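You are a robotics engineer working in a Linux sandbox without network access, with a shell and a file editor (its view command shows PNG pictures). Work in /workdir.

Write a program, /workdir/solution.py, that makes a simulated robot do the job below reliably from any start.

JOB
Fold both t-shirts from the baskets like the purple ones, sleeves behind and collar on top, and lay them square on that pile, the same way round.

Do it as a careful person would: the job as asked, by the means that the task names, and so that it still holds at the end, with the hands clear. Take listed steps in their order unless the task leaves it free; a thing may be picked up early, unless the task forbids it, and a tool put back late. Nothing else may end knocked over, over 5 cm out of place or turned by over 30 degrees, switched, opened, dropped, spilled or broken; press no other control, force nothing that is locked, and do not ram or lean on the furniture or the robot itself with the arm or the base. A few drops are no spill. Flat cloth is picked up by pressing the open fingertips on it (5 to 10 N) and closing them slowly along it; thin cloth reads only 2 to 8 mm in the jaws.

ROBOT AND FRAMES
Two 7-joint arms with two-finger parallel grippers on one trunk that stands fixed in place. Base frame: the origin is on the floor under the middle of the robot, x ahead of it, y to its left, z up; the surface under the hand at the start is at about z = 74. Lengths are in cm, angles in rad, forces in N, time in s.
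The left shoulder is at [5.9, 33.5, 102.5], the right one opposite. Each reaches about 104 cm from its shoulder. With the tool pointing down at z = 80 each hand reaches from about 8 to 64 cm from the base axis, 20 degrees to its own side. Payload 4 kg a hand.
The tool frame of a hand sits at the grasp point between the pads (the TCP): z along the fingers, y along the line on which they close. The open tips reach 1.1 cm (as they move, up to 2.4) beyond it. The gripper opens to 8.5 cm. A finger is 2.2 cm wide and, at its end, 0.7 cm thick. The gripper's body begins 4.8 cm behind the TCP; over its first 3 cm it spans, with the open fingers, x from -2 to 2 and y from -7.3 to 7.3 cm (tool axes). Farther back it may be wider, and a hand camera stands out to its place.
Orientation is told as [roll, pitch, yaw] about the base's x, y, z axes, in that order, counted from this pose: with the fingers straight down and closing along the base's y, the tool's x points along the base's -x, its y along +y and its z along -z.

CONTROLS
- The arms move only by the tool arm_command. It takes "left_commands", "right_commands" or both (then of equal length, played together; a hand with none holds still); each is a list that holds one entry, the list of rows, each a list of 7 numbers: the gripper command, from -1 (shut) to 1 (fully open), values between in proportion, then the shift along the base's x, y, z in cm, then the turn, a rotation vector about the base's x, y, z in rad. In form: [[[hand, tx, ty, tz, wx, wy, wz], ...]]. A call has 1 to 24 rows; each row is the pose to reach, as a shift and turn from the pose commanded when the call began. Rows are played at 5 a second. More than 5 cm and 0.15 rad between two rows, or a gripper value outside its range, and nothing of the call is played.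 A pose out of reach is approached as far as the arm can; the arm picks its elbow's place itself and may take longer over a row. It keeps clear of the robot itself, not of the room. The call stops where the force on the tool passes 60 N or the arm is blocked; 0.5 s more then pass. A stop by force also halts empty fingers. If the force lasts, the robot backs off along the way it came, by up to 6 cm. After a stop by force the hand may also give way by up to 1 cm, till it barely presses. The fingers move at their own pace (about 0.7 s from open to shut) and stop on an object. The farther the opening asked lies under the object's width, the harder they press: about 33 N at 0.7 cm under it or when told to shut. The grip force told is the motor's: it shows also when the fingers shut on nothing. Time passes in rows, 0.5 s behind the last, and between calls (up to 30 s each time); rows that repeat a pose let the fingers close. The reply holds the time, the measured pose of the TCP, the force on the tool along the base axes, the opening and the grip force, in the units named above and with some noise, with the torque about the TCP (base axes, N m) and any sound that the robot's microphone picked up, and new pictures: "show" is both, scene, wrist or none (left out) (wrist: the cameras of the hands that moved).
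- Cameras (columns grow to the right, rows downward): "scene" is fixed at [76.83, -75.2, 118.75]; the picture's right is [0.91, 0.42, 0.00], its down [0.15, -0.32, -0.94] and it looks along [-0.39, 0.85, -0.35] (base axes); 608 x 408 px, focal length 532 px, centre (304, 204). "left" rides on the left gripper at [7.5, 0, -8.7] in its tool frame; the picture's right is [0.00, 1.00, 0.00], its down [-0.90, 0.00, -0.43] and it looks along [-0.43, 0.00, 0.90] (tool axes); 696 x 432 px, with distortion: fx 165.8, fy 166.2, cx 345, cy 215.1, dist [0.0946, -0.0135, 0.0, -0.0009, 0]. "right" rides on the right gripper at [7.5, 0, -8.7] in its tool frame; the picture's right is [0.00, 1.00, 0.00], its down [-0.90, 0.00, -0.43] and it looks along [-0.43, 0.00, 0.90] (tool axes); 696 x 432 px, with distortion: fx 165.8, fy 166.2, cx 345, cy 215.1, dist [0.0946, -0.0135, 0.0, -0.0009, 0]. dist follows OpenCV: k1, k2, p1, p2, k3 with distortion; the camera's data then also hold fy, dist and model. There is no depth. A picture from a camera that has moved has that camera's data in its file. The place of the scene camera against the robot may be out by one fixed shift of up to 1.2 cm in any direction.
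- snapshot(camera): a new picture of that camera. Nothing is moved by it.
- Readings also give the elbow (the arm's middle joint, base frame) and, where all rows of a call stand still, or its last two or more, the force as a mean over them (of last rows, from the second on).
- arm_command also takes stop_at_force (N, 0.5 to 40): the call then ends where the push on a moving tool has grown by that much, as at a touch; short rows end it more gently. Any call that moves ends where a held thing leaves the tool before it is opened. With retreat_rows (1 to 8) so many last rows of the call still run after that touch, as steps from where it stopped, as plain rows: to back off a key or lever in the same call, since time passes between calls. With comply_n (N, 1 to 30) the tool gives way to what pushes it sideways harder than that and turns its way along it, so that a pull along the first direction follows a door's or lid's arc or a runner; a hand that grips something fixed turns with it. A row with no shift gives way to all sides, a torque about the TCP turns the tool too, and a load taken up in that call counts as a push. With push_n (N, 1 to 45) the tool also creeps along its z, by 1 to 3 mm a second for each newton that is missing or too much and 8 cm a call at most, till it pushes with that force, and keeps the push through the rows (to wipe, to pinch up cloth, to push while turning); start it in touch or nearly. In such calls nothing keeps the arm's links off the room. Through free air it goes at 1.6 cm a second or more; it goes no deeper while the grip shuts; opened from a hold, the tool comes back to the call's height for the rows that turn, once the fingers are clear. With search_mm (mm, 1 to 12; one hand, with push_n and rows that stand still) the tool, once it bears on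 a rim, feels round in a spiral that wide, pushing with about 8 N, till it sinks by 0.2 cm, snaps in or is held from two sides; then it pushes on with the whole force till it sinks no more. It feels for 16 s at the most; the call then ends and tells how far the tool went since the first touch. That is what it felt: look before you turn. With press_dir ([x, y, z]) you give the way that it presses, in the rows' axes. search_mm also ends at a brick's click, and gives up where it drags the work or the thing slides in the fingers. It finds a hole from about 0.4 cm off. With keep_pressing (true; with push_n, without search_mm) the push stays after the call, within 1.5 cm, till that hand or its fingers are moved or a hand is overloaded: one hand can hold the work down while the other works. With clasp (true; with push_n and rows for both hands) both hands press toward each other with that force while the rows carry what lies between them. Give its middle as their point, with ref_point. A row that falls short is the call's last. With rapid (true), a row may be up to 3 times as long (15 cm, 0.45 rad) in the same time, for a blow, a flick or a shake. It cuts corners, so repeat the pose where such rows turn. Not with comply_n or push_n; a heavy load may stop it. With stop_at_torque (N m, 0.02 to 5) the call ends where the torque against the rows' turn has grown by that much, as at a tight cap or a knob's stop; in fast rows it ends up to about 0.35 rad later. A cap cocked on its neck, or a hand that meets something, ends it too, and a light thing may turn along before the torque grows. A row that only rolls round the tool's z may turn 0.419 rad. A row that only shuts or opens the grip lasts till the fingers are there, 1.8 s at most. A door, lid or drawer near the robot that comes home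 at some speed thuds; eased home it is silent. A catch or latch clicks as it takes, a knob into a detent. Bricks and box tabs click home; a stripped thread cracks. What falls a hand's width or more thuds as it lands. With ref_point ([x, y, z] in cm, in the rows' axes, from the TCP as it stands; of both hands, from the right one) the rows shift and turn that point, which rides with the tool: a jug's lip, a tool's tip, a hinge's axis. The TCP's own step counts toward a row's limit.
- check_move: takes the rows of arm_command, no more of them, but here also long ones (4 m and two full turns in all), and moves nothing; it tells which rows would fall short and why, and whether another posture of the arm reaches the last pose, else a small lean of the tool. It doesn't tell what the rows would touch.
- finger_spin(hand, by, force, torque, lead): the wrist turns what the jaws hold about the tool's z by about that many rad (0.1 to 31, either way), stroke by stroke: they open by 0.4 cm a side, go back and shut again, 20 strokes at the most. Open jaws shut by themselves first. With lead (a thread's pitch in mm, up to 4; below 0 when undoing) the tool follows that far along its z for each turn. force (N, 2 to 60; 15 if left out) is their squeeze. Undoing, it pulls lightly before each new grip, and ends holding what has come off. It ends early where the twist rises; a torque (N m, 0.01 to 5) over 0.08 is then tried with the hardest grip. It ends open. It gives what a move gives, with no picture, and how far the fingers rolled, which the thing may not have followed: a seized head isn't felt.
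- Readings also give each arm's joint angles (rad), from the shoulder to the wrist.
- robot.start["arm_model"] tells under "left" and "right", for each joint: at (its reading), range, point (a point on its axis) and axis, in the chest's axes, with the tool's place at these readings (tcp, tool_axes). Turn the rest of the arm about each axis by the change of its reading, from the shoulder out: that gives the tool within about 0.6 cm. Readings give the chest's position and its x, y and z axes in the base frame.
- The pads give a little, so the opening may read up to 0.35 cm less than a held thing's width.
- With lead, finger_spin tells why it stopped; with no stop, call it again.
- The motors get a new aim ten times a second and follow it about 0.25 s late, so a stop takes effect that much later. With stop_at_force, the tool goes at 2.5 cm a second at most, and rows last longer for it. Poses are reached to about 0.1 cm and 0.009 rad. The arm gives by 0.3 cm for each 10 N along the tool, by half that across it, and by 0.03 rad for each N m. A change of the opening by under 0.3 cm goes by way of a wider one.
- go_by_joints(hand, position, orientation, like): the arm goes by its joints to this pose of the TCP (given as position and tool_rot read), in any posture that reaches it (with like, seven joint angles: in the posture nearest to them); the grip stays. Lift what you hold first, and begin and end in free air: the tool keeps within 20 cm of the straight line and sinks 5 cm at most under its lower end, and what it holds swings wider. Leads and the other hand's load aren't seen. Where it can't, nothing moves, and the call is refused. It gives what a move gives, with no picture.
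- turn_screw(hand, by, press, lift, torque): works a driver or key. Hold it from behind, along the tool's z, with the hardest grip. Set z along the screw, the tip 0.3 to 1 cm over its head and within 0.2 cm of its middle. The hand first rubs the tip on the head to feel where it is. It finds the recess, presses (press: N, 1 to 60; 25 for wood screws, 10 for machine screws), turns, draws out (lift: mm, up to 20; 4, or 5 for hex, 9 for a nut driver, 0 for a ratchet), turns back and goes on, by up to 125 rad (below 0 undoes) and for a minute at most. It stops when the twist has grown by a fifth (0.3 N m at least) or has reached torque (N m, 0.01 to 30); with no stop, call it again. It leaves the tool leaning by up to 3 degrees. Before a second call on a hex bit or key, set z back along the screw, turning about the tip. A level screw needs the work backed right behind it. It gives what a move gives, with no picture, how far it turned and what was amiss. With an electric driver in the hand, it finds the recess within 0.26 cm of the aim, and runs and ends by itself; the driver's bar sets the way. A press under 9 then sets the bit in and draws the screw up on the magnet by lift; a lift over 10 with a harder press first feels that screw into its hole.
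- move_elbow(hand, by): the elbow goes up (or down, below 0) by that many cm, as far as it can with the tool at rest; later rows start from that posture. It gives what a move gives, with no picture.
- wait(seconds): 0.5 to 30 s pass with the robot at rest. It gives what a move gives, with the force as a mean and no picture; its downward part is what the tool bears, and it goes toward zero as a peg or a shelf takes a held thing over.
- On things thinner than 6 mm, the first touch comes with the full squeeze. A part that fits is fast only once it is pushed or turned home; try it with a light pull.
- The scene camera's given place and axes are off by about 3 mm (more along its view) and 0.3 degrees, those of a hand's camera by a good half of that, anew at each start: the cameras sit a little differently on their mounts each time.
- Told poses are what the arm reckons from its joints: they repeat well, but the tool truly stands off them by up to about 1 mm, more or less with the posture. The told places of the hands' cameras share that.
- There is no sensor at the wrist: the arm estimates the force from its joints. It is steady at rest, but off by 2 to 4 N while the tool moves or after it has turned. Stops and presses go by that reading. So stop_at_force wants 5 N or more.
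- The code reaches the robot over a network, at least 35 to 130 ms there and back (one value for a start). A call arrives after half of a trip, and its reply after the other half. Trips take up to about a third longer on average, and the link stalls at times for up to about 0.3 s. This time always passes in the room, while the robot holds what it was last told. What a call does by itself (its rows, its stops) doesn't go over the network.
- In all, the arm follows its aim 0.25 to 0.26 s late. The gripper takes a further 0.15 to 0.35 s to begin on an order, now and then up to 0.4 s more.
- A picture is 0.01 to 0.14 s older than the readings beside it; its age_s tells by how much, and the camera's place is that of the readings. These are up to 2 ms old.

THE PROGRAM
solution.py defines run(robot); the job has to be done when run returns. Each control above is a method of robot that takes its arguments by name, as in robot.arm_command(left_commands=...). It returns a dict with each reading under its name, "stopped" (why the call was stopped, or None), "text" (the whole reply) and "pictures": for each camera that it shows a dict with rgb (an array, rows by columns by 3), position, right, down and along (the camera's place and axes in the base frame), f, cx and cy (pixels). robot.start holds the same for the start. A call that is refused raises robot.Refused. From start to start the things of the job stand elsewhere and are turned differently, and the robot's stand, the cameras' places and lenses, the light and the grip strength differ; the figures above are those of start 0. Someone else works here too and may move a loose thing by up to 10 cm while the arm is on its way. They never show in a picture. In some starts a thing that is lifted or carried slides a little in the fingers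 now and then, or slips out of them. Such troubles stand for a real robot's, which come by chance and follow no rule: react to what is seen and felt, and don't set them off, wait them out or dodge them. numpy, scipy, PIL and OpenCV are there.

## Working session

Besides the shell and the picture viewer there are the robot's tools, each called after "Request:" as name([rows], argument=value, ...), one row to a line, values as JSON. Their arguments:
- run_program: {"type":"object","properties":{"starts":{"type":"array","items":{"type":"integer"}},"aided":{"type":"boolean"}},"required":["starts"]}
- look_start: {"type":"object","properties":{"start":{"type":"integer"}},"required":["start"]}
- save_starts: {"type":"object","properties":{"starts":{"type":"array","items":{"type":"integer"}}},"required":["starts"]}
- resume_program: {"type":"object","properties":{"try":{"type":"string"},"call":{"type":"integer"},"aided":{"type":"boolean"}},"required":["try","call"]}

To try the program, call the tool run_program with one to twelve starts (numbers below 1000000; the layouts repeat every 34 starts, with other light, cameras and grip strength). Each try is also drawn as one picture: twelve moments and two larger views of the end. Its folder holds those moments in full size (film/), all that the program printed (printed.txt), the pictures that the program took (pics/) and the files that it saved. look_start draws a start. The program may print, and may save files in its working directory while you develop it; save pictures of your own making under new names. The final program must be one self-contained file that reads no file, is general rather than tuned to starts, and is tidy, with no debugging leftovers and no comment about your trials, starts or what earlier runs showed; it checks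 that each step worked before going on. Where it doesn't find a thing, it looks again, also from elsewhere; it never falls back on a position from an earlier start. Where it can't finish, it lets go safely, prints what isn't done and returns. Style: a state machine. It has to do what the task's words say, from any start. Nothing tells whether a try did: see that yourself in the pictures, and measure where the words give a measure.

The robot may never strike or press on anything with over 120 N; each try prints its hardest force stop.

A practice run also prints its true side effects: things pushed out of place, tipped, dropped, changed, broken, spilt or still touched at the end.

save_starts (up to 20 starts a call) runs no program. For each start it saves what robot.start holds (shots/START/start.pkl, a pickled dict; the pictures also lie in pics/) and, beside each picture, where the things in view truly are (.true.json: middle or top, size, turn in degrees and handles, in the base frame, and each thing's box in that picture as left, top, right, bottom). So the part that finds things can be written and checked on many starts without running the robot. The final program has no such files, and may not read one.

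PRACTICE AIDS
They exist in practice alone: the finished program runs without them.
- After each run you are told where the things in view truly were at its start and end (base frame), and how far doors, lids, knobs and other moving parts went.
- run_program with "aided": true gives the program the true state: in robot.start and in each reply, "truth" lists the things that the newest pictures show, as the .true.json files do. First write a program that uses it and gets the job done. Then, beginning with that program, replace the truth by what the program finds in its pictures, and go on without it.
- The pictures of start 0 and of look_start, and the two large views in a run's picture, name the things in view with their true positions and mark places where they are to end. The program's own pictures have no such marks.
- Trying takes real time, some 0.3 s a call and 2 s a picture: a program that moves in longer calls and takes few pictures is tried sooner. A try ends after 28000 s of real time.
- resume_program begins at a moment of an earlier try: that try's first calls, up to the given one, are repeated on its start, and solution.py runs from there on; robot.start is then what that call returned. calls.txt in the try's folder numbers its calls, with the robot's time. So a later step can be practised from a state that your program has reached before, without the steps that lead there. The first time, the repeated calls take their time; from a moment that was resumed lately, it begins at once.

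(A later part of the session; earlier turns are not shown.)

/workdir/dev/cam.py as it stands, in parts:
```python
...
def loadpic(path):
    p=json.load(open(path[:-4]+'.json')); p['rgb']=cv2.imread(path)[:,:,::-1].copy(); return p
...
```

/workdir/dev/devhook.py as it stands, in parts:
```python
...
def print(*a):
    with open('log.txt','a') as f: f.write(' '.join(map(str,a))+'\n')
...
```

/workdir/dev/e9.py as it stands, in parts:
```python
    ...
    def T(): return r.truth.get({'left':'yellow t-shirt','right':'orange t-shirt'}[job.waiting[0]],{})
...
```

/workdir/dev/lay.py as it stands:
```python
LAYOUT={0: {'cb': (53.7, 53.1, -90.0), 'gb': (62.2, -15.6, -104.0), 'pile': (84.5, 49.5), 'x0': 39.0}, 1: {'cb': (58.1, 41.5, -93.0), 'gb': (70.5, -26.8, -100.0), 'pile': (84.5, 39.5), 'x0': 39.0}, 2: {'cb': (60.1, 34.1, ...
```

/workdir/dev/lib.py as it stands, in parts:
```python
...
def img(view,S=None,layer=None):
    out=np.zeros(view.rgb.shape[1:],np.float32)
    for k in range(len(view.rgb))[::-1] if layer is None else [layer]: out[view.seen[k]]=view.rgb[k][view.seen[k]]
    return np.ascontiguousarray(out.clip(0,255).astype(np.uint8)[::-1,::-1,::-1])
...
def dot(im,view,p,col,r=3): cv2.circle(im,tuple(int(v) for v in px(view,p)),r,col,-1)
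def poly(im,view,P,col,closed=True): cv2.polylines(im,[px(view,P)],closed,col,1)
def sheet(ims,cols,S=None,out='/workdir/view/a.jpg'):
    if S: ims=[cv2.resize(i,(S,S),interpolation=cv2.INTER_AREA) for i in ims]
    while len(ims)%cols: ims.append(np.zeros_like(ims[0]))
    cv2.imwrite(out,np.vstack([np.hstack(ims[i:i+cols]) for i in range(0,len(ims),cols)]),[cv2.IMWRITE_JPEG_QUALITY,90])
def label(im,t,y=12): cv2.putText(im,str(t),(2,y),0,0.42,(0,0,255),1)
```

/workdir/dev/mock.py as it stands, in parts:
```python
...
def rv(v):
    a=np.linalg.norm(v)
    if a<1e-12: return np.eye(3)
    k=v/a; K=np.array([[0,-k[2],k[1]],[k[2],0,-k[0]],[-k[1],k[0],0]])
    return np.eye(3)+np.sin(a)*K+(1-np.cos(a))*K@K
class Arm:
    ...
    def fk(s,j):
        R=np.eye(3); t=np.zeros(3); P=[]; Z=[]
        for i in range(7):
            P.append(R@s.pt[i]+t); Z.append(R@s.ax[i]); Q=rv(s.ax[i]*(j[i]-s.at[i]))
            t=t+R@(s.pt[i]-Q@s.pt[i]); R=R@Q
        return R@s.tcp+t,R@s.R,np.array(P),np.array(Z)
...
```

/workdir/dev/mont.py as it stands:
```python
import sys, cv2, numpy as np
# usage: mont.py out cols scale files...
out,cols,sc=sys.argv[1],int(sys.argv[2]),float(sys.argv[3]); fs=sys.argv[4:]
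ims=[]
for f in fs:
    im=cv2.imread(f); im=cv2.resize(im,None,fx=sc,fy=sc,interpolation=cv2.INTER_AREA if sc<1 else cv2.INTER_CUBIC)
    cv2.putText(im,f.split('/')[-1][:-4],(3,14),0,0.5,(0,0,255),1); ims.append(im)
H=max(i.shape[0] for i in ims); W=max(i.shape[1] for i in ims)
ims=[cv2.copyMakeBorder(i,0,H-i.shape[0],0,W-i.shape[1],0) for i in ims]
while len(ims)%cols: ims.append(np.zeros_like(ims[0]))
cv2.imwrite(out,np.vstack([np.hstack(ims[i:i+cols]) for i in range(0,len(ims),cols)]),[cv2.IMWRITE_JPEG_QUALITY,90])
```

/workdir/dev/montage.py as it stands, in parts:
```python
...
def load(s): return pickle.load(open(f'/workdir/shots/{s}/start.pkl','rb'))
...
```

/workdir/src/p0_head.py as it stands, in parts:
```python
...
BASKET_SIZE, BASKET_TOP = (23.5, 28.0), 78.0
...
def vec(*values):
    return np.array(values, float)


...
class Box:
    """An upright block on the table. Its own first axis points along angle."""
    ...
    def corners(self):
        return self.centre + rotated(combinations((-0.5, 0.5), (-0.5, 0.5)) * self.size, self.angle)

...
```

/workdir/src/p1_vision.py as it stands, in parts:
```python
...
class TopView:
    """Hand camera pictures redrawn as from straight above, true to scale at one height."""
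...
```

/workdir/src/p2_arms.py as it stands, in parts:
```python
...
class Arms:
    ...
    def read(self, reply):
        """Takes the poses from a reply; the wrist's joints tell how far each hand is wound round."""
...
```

```bash
cd /workdir/dev; cat > k2.py <<'E'
import pickle,glob,numpy as np
exec(open('lay.py').read())
for f in sorted(glob.glob('/workdir/runs/01[2-5]_start*/rec.pkl')):
    rec=pickle.load(open(f,'rb')); s=int(f.split('start')[1][:3]); L=LAYOUT[s%34]
    E=np.array([rep['left_elbow'] for n,k,kw,rep in rec if 'left_elbow' in rep]); E2=np.array([rep['right_elbow'] for n,k,kw,rep in rec if 'left_elbow' in rep])
    print(s,'x0',L['x0'],'wall',L['pile'][1]+20,'elbow x min',E[:,0].min(),E2[:,0].min(),'y max',E[:,1].max())
    for n,k,kw,rep in rec:
        if 'blocked' in (rep.get('stopped') or ''): print('     ',n,rep['left_position'],rep['left_elbow'],rep['left_joint angles'],rep['stopped'][15:80])
E
python3 k2.py; ls ../runs/015_start412/film
```

```text
378 x0 24.0 wall 54.5 elbow x min 13.0 14.39 y max 34.91
381 x0 19.0 wall 89.5 elbow x min 10.91 9.9 y max 47.2
382 x0 44.0 wall 84.5 elbow x min 16.69 10.11 y max 61.88
383 x0 39.0 wall 49.5 elbow x min 13.01 3.6 y max 39.59
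391 x0 44.0 wall 74.5 elbow x min 4.51 8.2 y max 37.8
392 x0 49.0 wall 69.5 elbow x min 19.29 13.19 y max 54.01
401 x0 44.0 wall 54.5 elbow x min 14.2 8.2 y max 36.91
404 x0 19.0 wall 99.5 elbow x min -1.23 3.1 y max 65.61
408 x0 39.0 wall 69.5 elbow x min 4.12 -2.09 y max 50.2
410 x0 44.0 wall 54.5 elbow x min -2.1 1.29 y max 41.81
412 x0 24.0 wall 54.5 elbow x min -7.0 -10.41 y max 48.9
      2 [32.61, 27.27, 111.74] [-0.69, 48.81, 140.91] [1.136, -0.426, 0.414, 1.976, 0.438, 1.314, -0.897] 1 (left hand): the arm was blocked (upper arm on something outsid
      7 [33.02, 29.77, 110.21] [-0.5, 47.8, 141.3] [1.115, -0.401, 0.532, 1.97, 0.394, 1.318, -0.648] 4 (left hand): the arm was blocked (upper arm on something outsid
      9 [34.34, 37.45, 110.6] [-0.6, 47.23, 141.5] [1.091, -0.393, 0.794, 1.876, 0.38, 1.395, -0.346] 4 (left hand): the arm was blocked (upper arm on something outsid
      20 [32.85, 36.01, 108.08] [-3.7, 47.1, 140.89] [0.93, -0.426, 0.62, 2.026, 0.375, 1.255, -0.405] 3 (left hand): the arm was blocked (upper arm on something outsid
      28 [31.73, 33.37, 107.71] [-5.41, 47.61, 140.29] [0.876, -0.461, 0.414, 2.114, 0.421, 1.197, -0.571] 9 (left hand): the arm was blocked (upper arm on something outsid
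      40 [31.79, 44.79, 91.24] [12.39, 48.4, 141.19] [1.88, -0.419, 1.944, 2.154, 0.574, 1.056, 0.056] 7 (left hand): the arm was blocked (upper arm on something outsid
415 x0 19.0 wall 89.5 elbow x min -6.4 2.99 y max 60.31
416 x0 44.0 wall 84.5 elbow x min 9.92 -2.2 y max 57.0
417 x0 39.0 wall 49.5 elbow x min -1.81 1.69 y max 43.7
      90 [35.59, 33.24, 107.82] [1.09, 42.71, 143.1] [1.033, -0.271, 0.759, 1.93, 0.278, 1.262, -0.332] 9 (left hand): the arm was blocked (upper arm on something outsid
420 x0 29.0 wall 69.5 elbow x min -6.7 -2.09 y max 60.31
426 x0 49.0 wall 69.5 elbow x min 6.6 -2.0 y max 40.5
431 x0 24.0 wall 54.5 elbow x min -11.81 -11.51 y max 48.43
      18 [28.7, 44.77, 87.61] [15.29, 48.43, 140.5] [-0.983, 0.454, -0.892, 2.175, 0.552, 0.993, 0.054] 8 (left hand): the arm was blocked (upper arm on something outsid
      65 [32.44, 31.08, 107.59] [-4.61, 47.5, 140.6] [0.906, -0.445, 0.4, 2.121, 0.407, 1.15, -0.62] 9 (left hand): the arm was blocked (upper arm on something outsid
      73 [31.8, 33.43, 107.66] [-7.1, 47.39, 139.8] [0.799, -0.487, 0.401, 2.135, 0.38, 1.141, -0.504] 9 (left hand): the arm was blocked (upper arm on something outsid
435 x0 44.0 wall 54.5 elbow x min -2.09 3.1 y max 46.99
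438 x0 19.0 wall 99.5 elbow x min -2.77 3.11 y max 58.81
439 x0 24.0 wall 54.5 elbow x min -4.2 -11.2 y max 49.0
      1 [34.16, 31.24, 110.48] [-2.01, 47.61, 141.1] [1.035, -0.415, 0.527, 1.981, 0.401, 1.265, -1.028] 23 (left hand): the arm was blocked (upper arm on something outsi
      6 [33.29, 30.55, 109.9] [-0.52, 47.5, 141.41] [1.107, -0.396, 0.569, 1.967, 0.386, 1.314, -0.606] 5 (left hand): the arm was blocked (upper arm on something outsid
      8 [34.57, 39.43, 108.56] [-0.49, 47.2, 141.61] [1.093, -0.391, 0.89, 1.915, 0.384, 1.34, -0.276] 4 (left hand): the arm was blocked (upper arm on something outsid
      23 [30.32, 43.4, 90.83] [12.11, 47.1, 141.69] [1.89, -0.386, 1.927, 2.21, 0.562, 1.03, 0.082] 7 (left hand): the arm was blocked; the commanded pose is now the
      31 [33.78, 24.69, 108.13] [3.7, 48.82, 141.4] [1.388, -0.398, 0.571, 2.054, 0.513, 1.223, -0.955] 7 (left hand): the arm was blocked (upper arm on something outsid
      39 [33.7, 24.76, 108.18] [2.8, 48.41, 141.5] [1.326, -0.389, 0.538, 2.056, 0.49, 1.206, -0.92] 7 (left hand): the arm was blocked (upper arm on something outsid
00_0s.png
01_6s.png
02_12s.png
03_17s.png
04_24s.png
05_30s.png
06_36s.png
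07_42s.png
08_47s.png
09_53s.png
10_61s.png
11_65s.png
```

View /workdir/runs/015_start412/film.png

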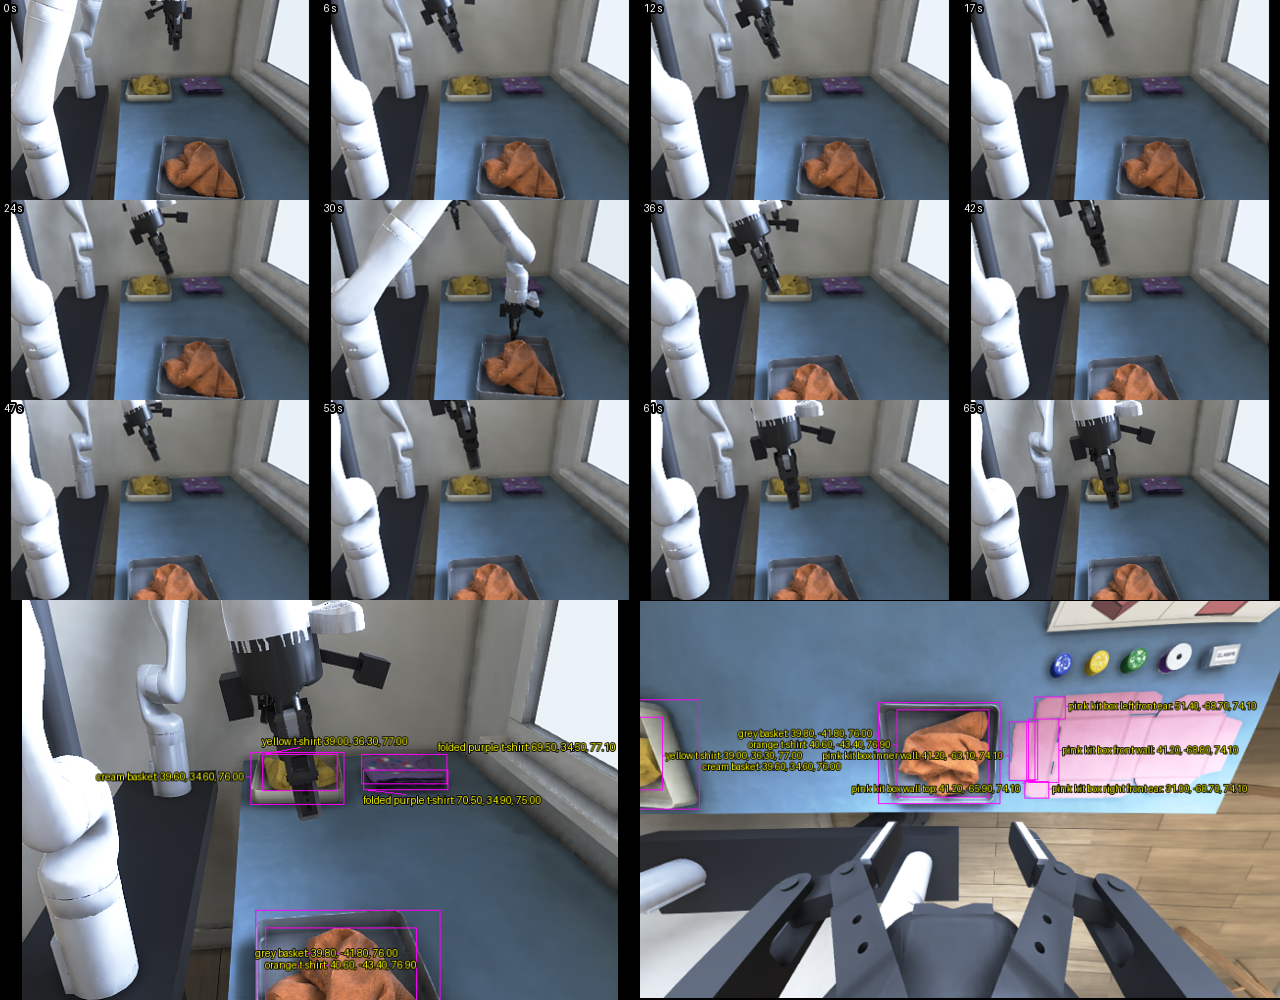

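```bash
cd /workdir/dev; cat > k3.py <<'E'
import pickle,glob,numpy as np,sys
from mock import *
D=pickle.load(open('ikdata.pkl','rb'))
s=pickle.load(open('/workdir/shots/0/start.pkl','rb'))
A={h:Arm(s['arm_model'][h],np.array(s['chest position'])) for h in ('left','right')}
def follow(h,j,rows,W,bias=None,sub=2):
    a=A[h]; p0,R0=a.fk(j)[:2]; prev=np.zeros(7); j=j.copy()
    for r in rows:
        for k in range(1,sub+1):
            x=prev+(r-prev)*k/sub; p=p0+x[1:4]; R=rv(x[4:])@R0
            for it in range(2):
                c,M,P,Z=a.fk(j); e=np.r_[p-c,30*Rot.from_matrix(R@M.T).as_rotvec()]
                J=np.vstack([np.cross(Z,c-P).T,30*Z.T]); Ji=(J*W).T@np.linalg.inv((J*W)@J.T+0.05*np.eye(6))
                d=Ji@e
                if bias is not None and it==0: d+=(np.eye(7)-Ji@J)@bias(j)
                j=j+d
        prev=r
    return j
def null(h,j):
    c,M,P,Z=A[h].fk(j); J=np.vstack([np.cross(Z,c-P).T,30*Z.T]); n=np.linalg.svd(J)[2][-1]; return n*np.sign(n[2])
if __name__=='__main__':
    out=[]
    for d in D[::3]:
        j=follow(d['h'],d['j0'],d['rows'],np.ones(7)); n=null(d['h'],d['j1'])
        e=A[d['h']].fk(j)[2][3]
        out.append((len(d['rows']),(d['j1']-j)@n,np.linalg.norm(e-d['e1']),n@d['j1'],d['h']=='left',np.abs(d['j1']-d['j0']).max()))
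    o=np.array(out)
    for lo,hi in ((1,3),(4,8),(9,16),(17,24)):
        m=(o[:,0]>=lo)&(o[:,0]<=hi); print(lo,hi,m.sum(),'null err',np.percentile(np.abs(o[m,1]),[50,90,99]).round(3),'elbow err',np.percentile(o[m,2],[50,90,99]).round(2),'corr with n.j',np.corrcoef(o[m,1],o[m,3])[0,1].round(2))
E
time python3 k3.py
```

```text
1 3 75 null err [0.001 0.017 0.038] elbow err [0.11 0.28 0.49] corr with n.j -0.11
4 8 161 null err [0.011 0.036 0.151] elbow err [0.17 0.41 1.91] corr with n.j -0.18
9 16 163 null err [0.017 0.038 0.084] elbow err [0.22 0.42 0.79] corr with n.j -0.1
17 24 61 null err [0.024 0.048 1.141] elbow err [ 0.3   0.75 10.51] corr with n.j -0.2
real	0m4.475s
user	0m4.602s
sys	0m0.027s
```

```bash
cd /workdir/dev; cat cam.py | head -40; ls ../runs/015_start431/pics | head -20; cat > v9.py <<'E'
from lib import *
ims=[]
for s in (408,410,412,415,416,417,420,426,431,435,438,439):
    d=f'/workdir/runs/015_start{s}'
    rec=pickle.load(open(d+'/rec.pkl','rb'))
    log=open(d+'/log.txt').read().split('\n')
    n=int([l for l in log if l.startswith('[lay_by_one_end]')][0].split('#')[1].split()[0])
    fs=sorted(glob.glob(d+'/pics/*_left.png')); 
    k=sum(1 for r in rec if r[0]<=n and r[1]=='snapshot' and r[2]['camera']=='left')
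    fs=[f for f in fs if not os.path.basename(f).startswith('000')]
    p=loadpic(fs[k-1]); L=LAYOUT[s%34]
    v=TopView([p],75.5,vec(*L['cb'][:2]),40,0.125); im=img(v)
    b=Box(vec(*L['cb'][:2]),L['cb'][2]+90,BASKET_SIZE); poly(im,v,b.corners()[[0,1,3,2]],(255,0,0))
    tr=[r[3] for r in rec if r[0]<=n and r[3].get('truth')]
    t=[t for r in tr for t in r['truth'] if t['name']=='yellow t-shirt'][-1]
    for c in t['own_corners']: dot(im,v,c,(0,0,255))
    g=eval([l for l in log if 'grips' in l][0].split('grips ')[1].split(' end')[0])['left']
    dot(im,v,g[:2],(255,0,255),4); dot(im,v,p['position'],(0,255,0),4)
    label(im,f"{s} {np.round(t['own_corners'][3],1)}"); ims.append(im)
sheet(ims,4)
E
python3 v9.py
```

```text
import numpy as np, cv2, json, pickle
def project(p, P):
    d=np.asarray(P,float)-np.asarray(p['position'])
    x=d@np.asarray(p['right']); y=d@np.asarray(p['down']); z=d@np.asarray(p['along'])
    ok=z>0.5
    z=np.where(ok,z,1.0)
    x=x/z; y=y/z
    if 'dist' in p:
        k1,k2,p1,p2,k3=p['dist']
        r2=x*x+y*y
        ok=ok&(r2<5.5)
        g=1+k1*r2+k2*r2*r2+k3*r2**3
        x,y=x*g+2*p1*x*y+p2*(r2+2*x*x), y*g+p1*(r2+2*y*y)+2*p2*x*y
    u=p['f']*x+p['cx']; v=p.get('fy',p['f'])*y+p['cy']
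    return np.stack([np.where(ok,u,-1),np.where(ok,v,-1)],-1)
def ortho(p,x0,x1,y0,y1,res=0.2,z=74.0,grid=True):
    # up = +x, left = +y
    xs=np.arange(x1,x0,-res); ys=np.arange(y1,y0,-res)
    X,Y=np.meshgrid(xs,ys,indexing='ij')
    uv=project(p,np.stack([X,Y,np.full_like(X,z)],-1)).astype(np.float32)
    im=cv2.remap(p['rgb'],uv[...,0],uv[...,1],cv2.INTER_CUBIC)
    if grid:
        im=im.copy()
        for x in range(int(np.ceil(x0/10))*10,int(x1)+1,10):
            r=int(round((x1-x)/res)); cv2.putText(im,str(x),(0,r+4),0,0.4,(255,0,0),1)
            for y in range(int(np.ceil(y0/10))*10,int(y1)+1,10):
                c=int(round((y1-y)/res)); cv2.drawMarker(im,(c,r),(255,0,0),cv2.MARKER_CROSS,5,1)
        for y in range(int(np.ceil(y0/10))*10,int(y1)+1,10):
            c=int(round((y1-y)/res)); cv2.putText(im,str(y),(c-8,10),0,0.4,(255,0,0),1)
    return im
def loadpic(path):
    p=json.load(open(path[:-4]+'.json')); p['rgb']=cv2.imread(path)[:,:,::-1].copy(); return p
def save(path,im): cv2.imwrite(path,im[:,:,::-1],[cv2.IMWRITE_JPEG_QUALITY,90] if path.endswith('jpg') else [])
000_left.json
000_left.png
000_right.json
000_right.png
000_scene.json
000_scene.png
004_left.json
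004_left.png
005_right.json
005_right.png
007_right.json
007_right.png
016_right.json
016_right.png
018_left.json
018_left.png
026_left.json
026_left.png
027_right.json
027_right.png
```

View /workdir/view/a.jpg

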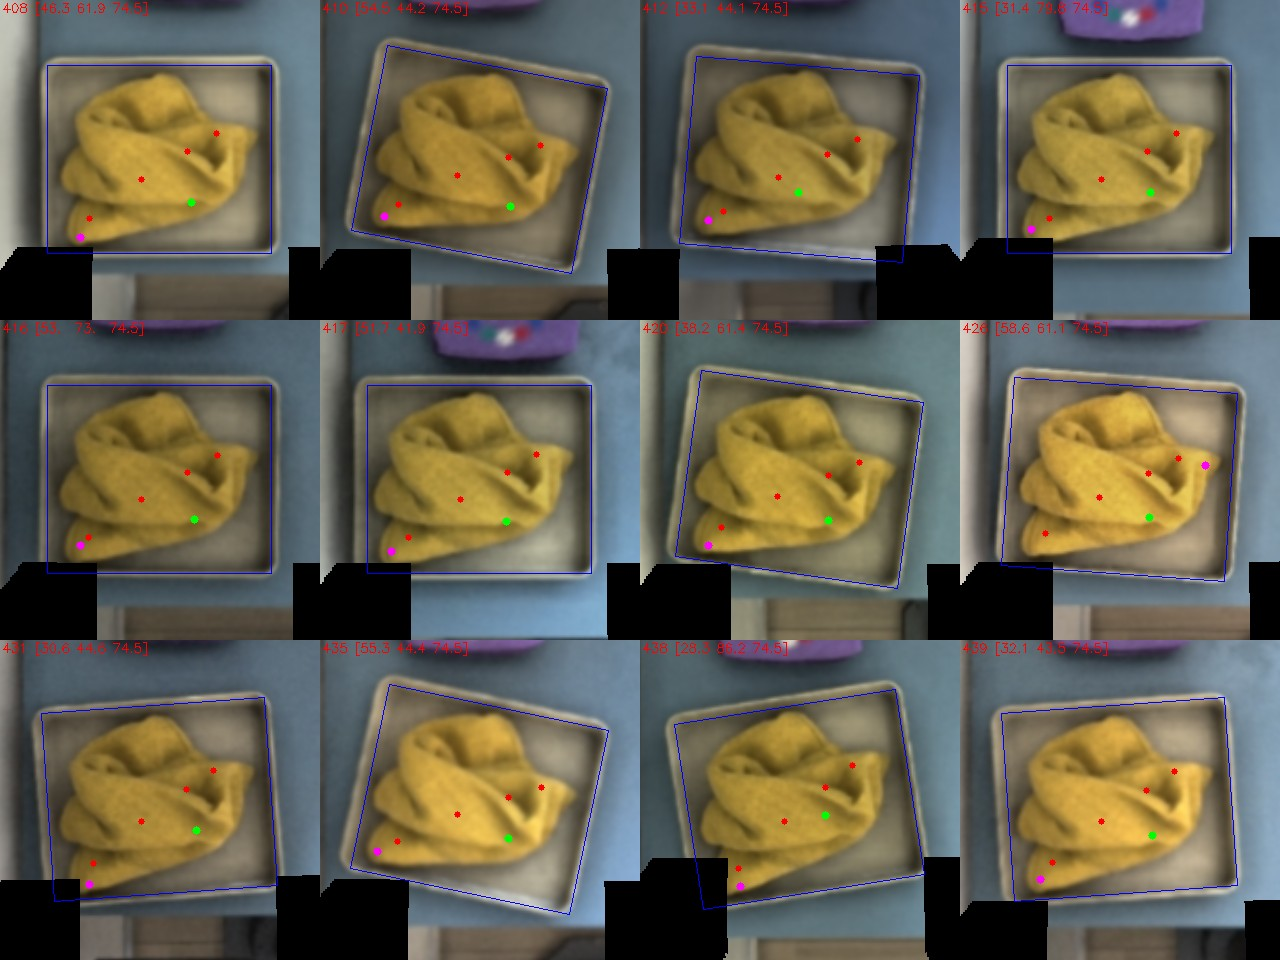

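```bash
cd /workdir/runs; cat > /workdir/dev/seq.py <<'E'
import cv2,glob,sys,re,numpy as np
# usage: seq.py prefix size first-pattern starts...
pre,S,pat=sys.argv[1],int(sys.argv[2]),sys.argv[3]; rows=[]
for s in sys.argv[4:]:
    fs=sorted(glob.glob(f'/workdir/runs/{pre}_start{s}/o_*.png'))
    if pat.startswith('='): fs=[f for f in fs if re.search(pat[1:],f)]
    else:
        i=[k for k,f in enumerate(fs) if re.search(pat,f)]; fs=fs[i[0]:] if i else []
    ims=[]
    for f in fs[:1800//S]:
        im=cv2.imread(f); p=(240-im.shape[0])//2; im=cv2.resize(cv2.copyMakeBorder(im,p,p,p,p,0),(S,S),interpolation=cv2.INTER_AREA); cv2.putText(im,s+f.split('/o')[1][:-4].replace('lay_by_',''),(2,12),0,0.4,(0,0,255),1); ims.append(im)
    if ims: rows.append(np.hstack(ims))
W=max(r.shape[1] for r in rows)
cv2.imwrite('/workdir/view/a.jpg',np.vstack([cv2.copyMakeBorder(r,0,0,0,W-r.shape[1],0) for r in rows]),[cv2.IMWRITE_JPEG_QUALITY,90])
E
python3 /workdir/dev/seq.py 015 200 recover 410 415 416 417 426 435 438
```

```text
(no output)
```

View /workdir/view/a.jpg

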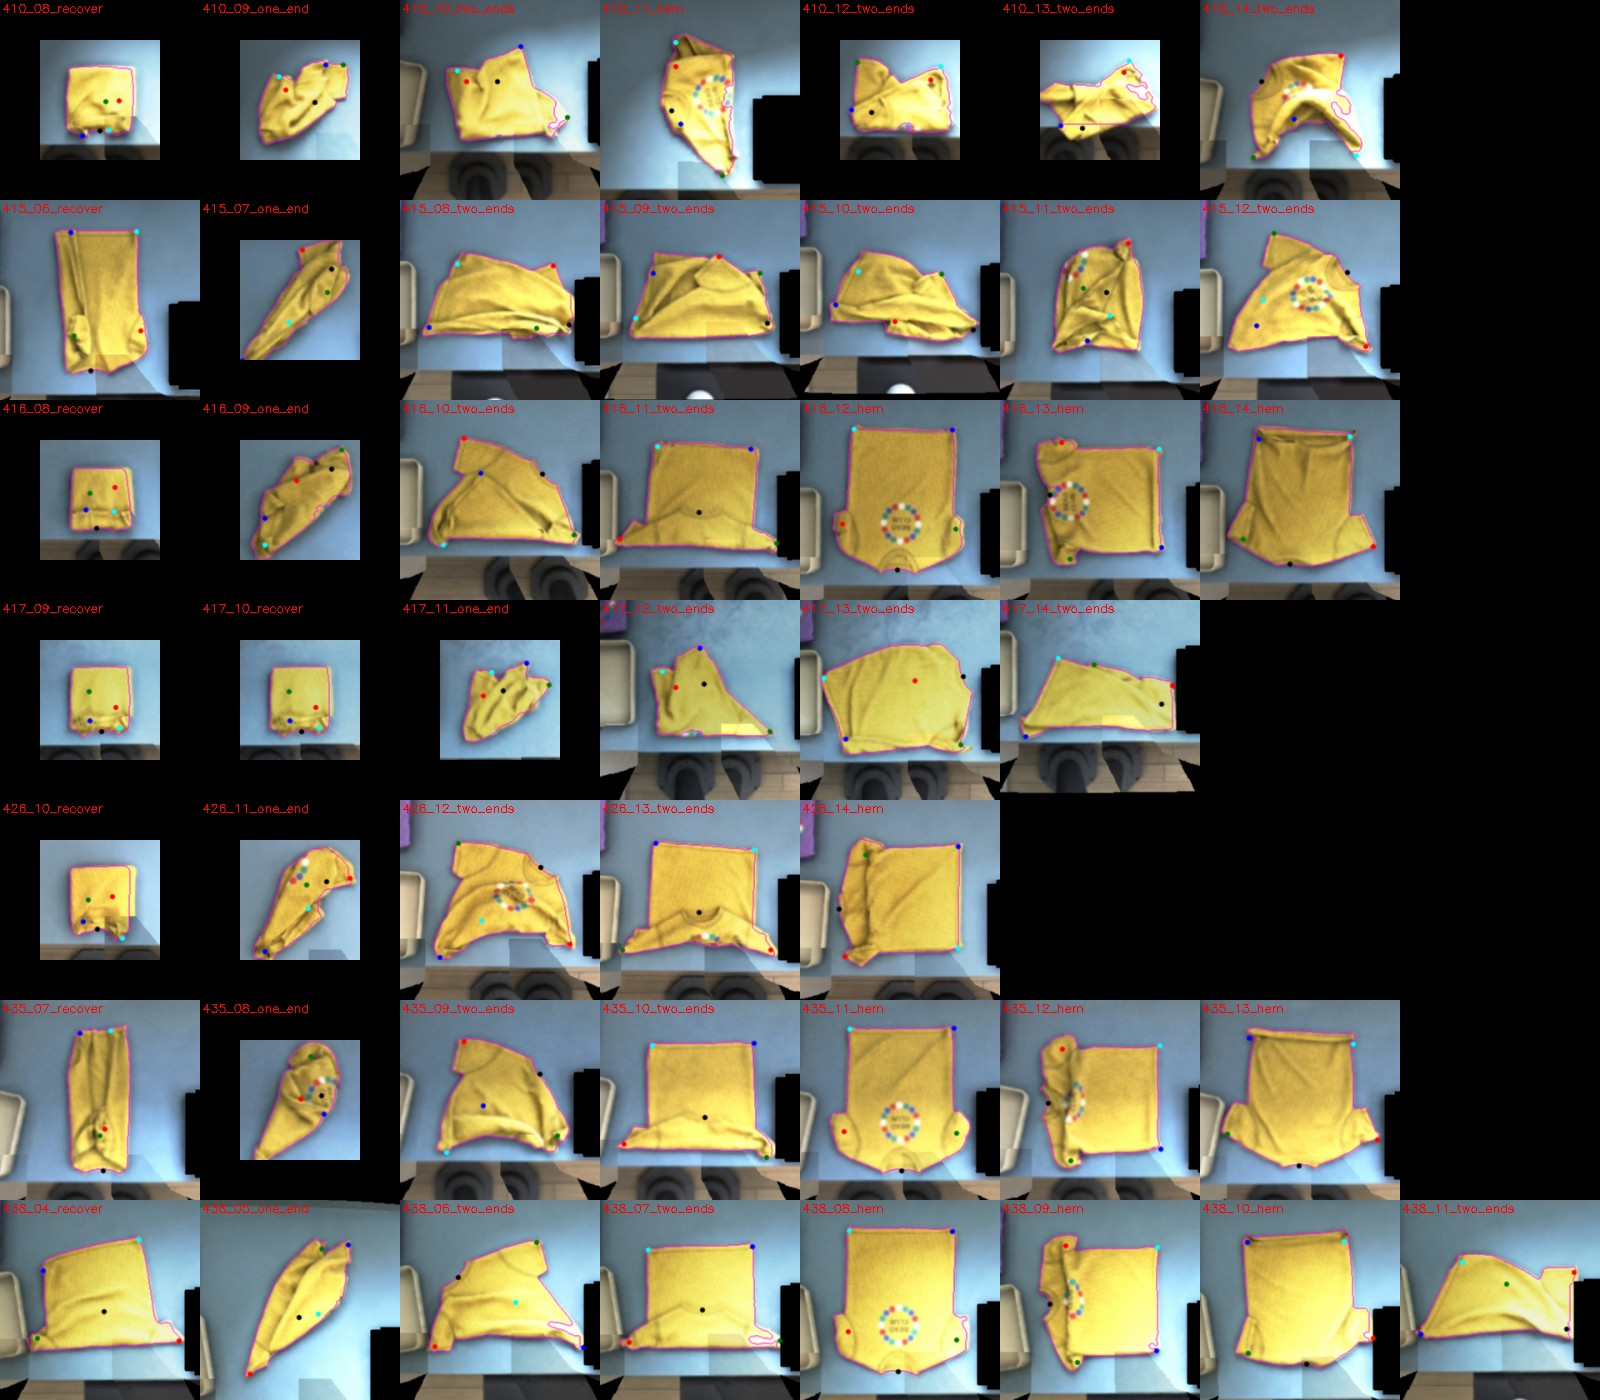

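```bash
cd /workdir/runs; ls 015_start408/film; python3 ../dev/mont.py ../view/a.jpg 2 1.2 015_start408/film/0[45]_*.png; sed -n '95,112p' 015_start408/calls.txt | cut -c1-150
```

```text
00_0s.png
01_24s.png
02_47s.png
03_75s.png
04_99s.png
05_119s.png
06_154s.png
07_187s.png
08_236s.png
09_299s.png
10_359s.png
11_445s.png
95 184.2 s snapshot
96 185.0 s check_move
97 185.5 s check_move
98 187.0 s check_move
99 187.5 s check_move
100 188.7 s check_move
101 189.7 s check_move
102 194.8 s arm_command
103 196.0 s arm_command
104 198.4 s arm_command
105 203.9 s arm_command
106 206.3 s arm_command
107 210.5 s arm_command
108 216.6 s arm_command
109 222.1 s arm_command
110 223.8 s arm_command
111 226.2 s arm_command
112 230.7 s arm_command
```

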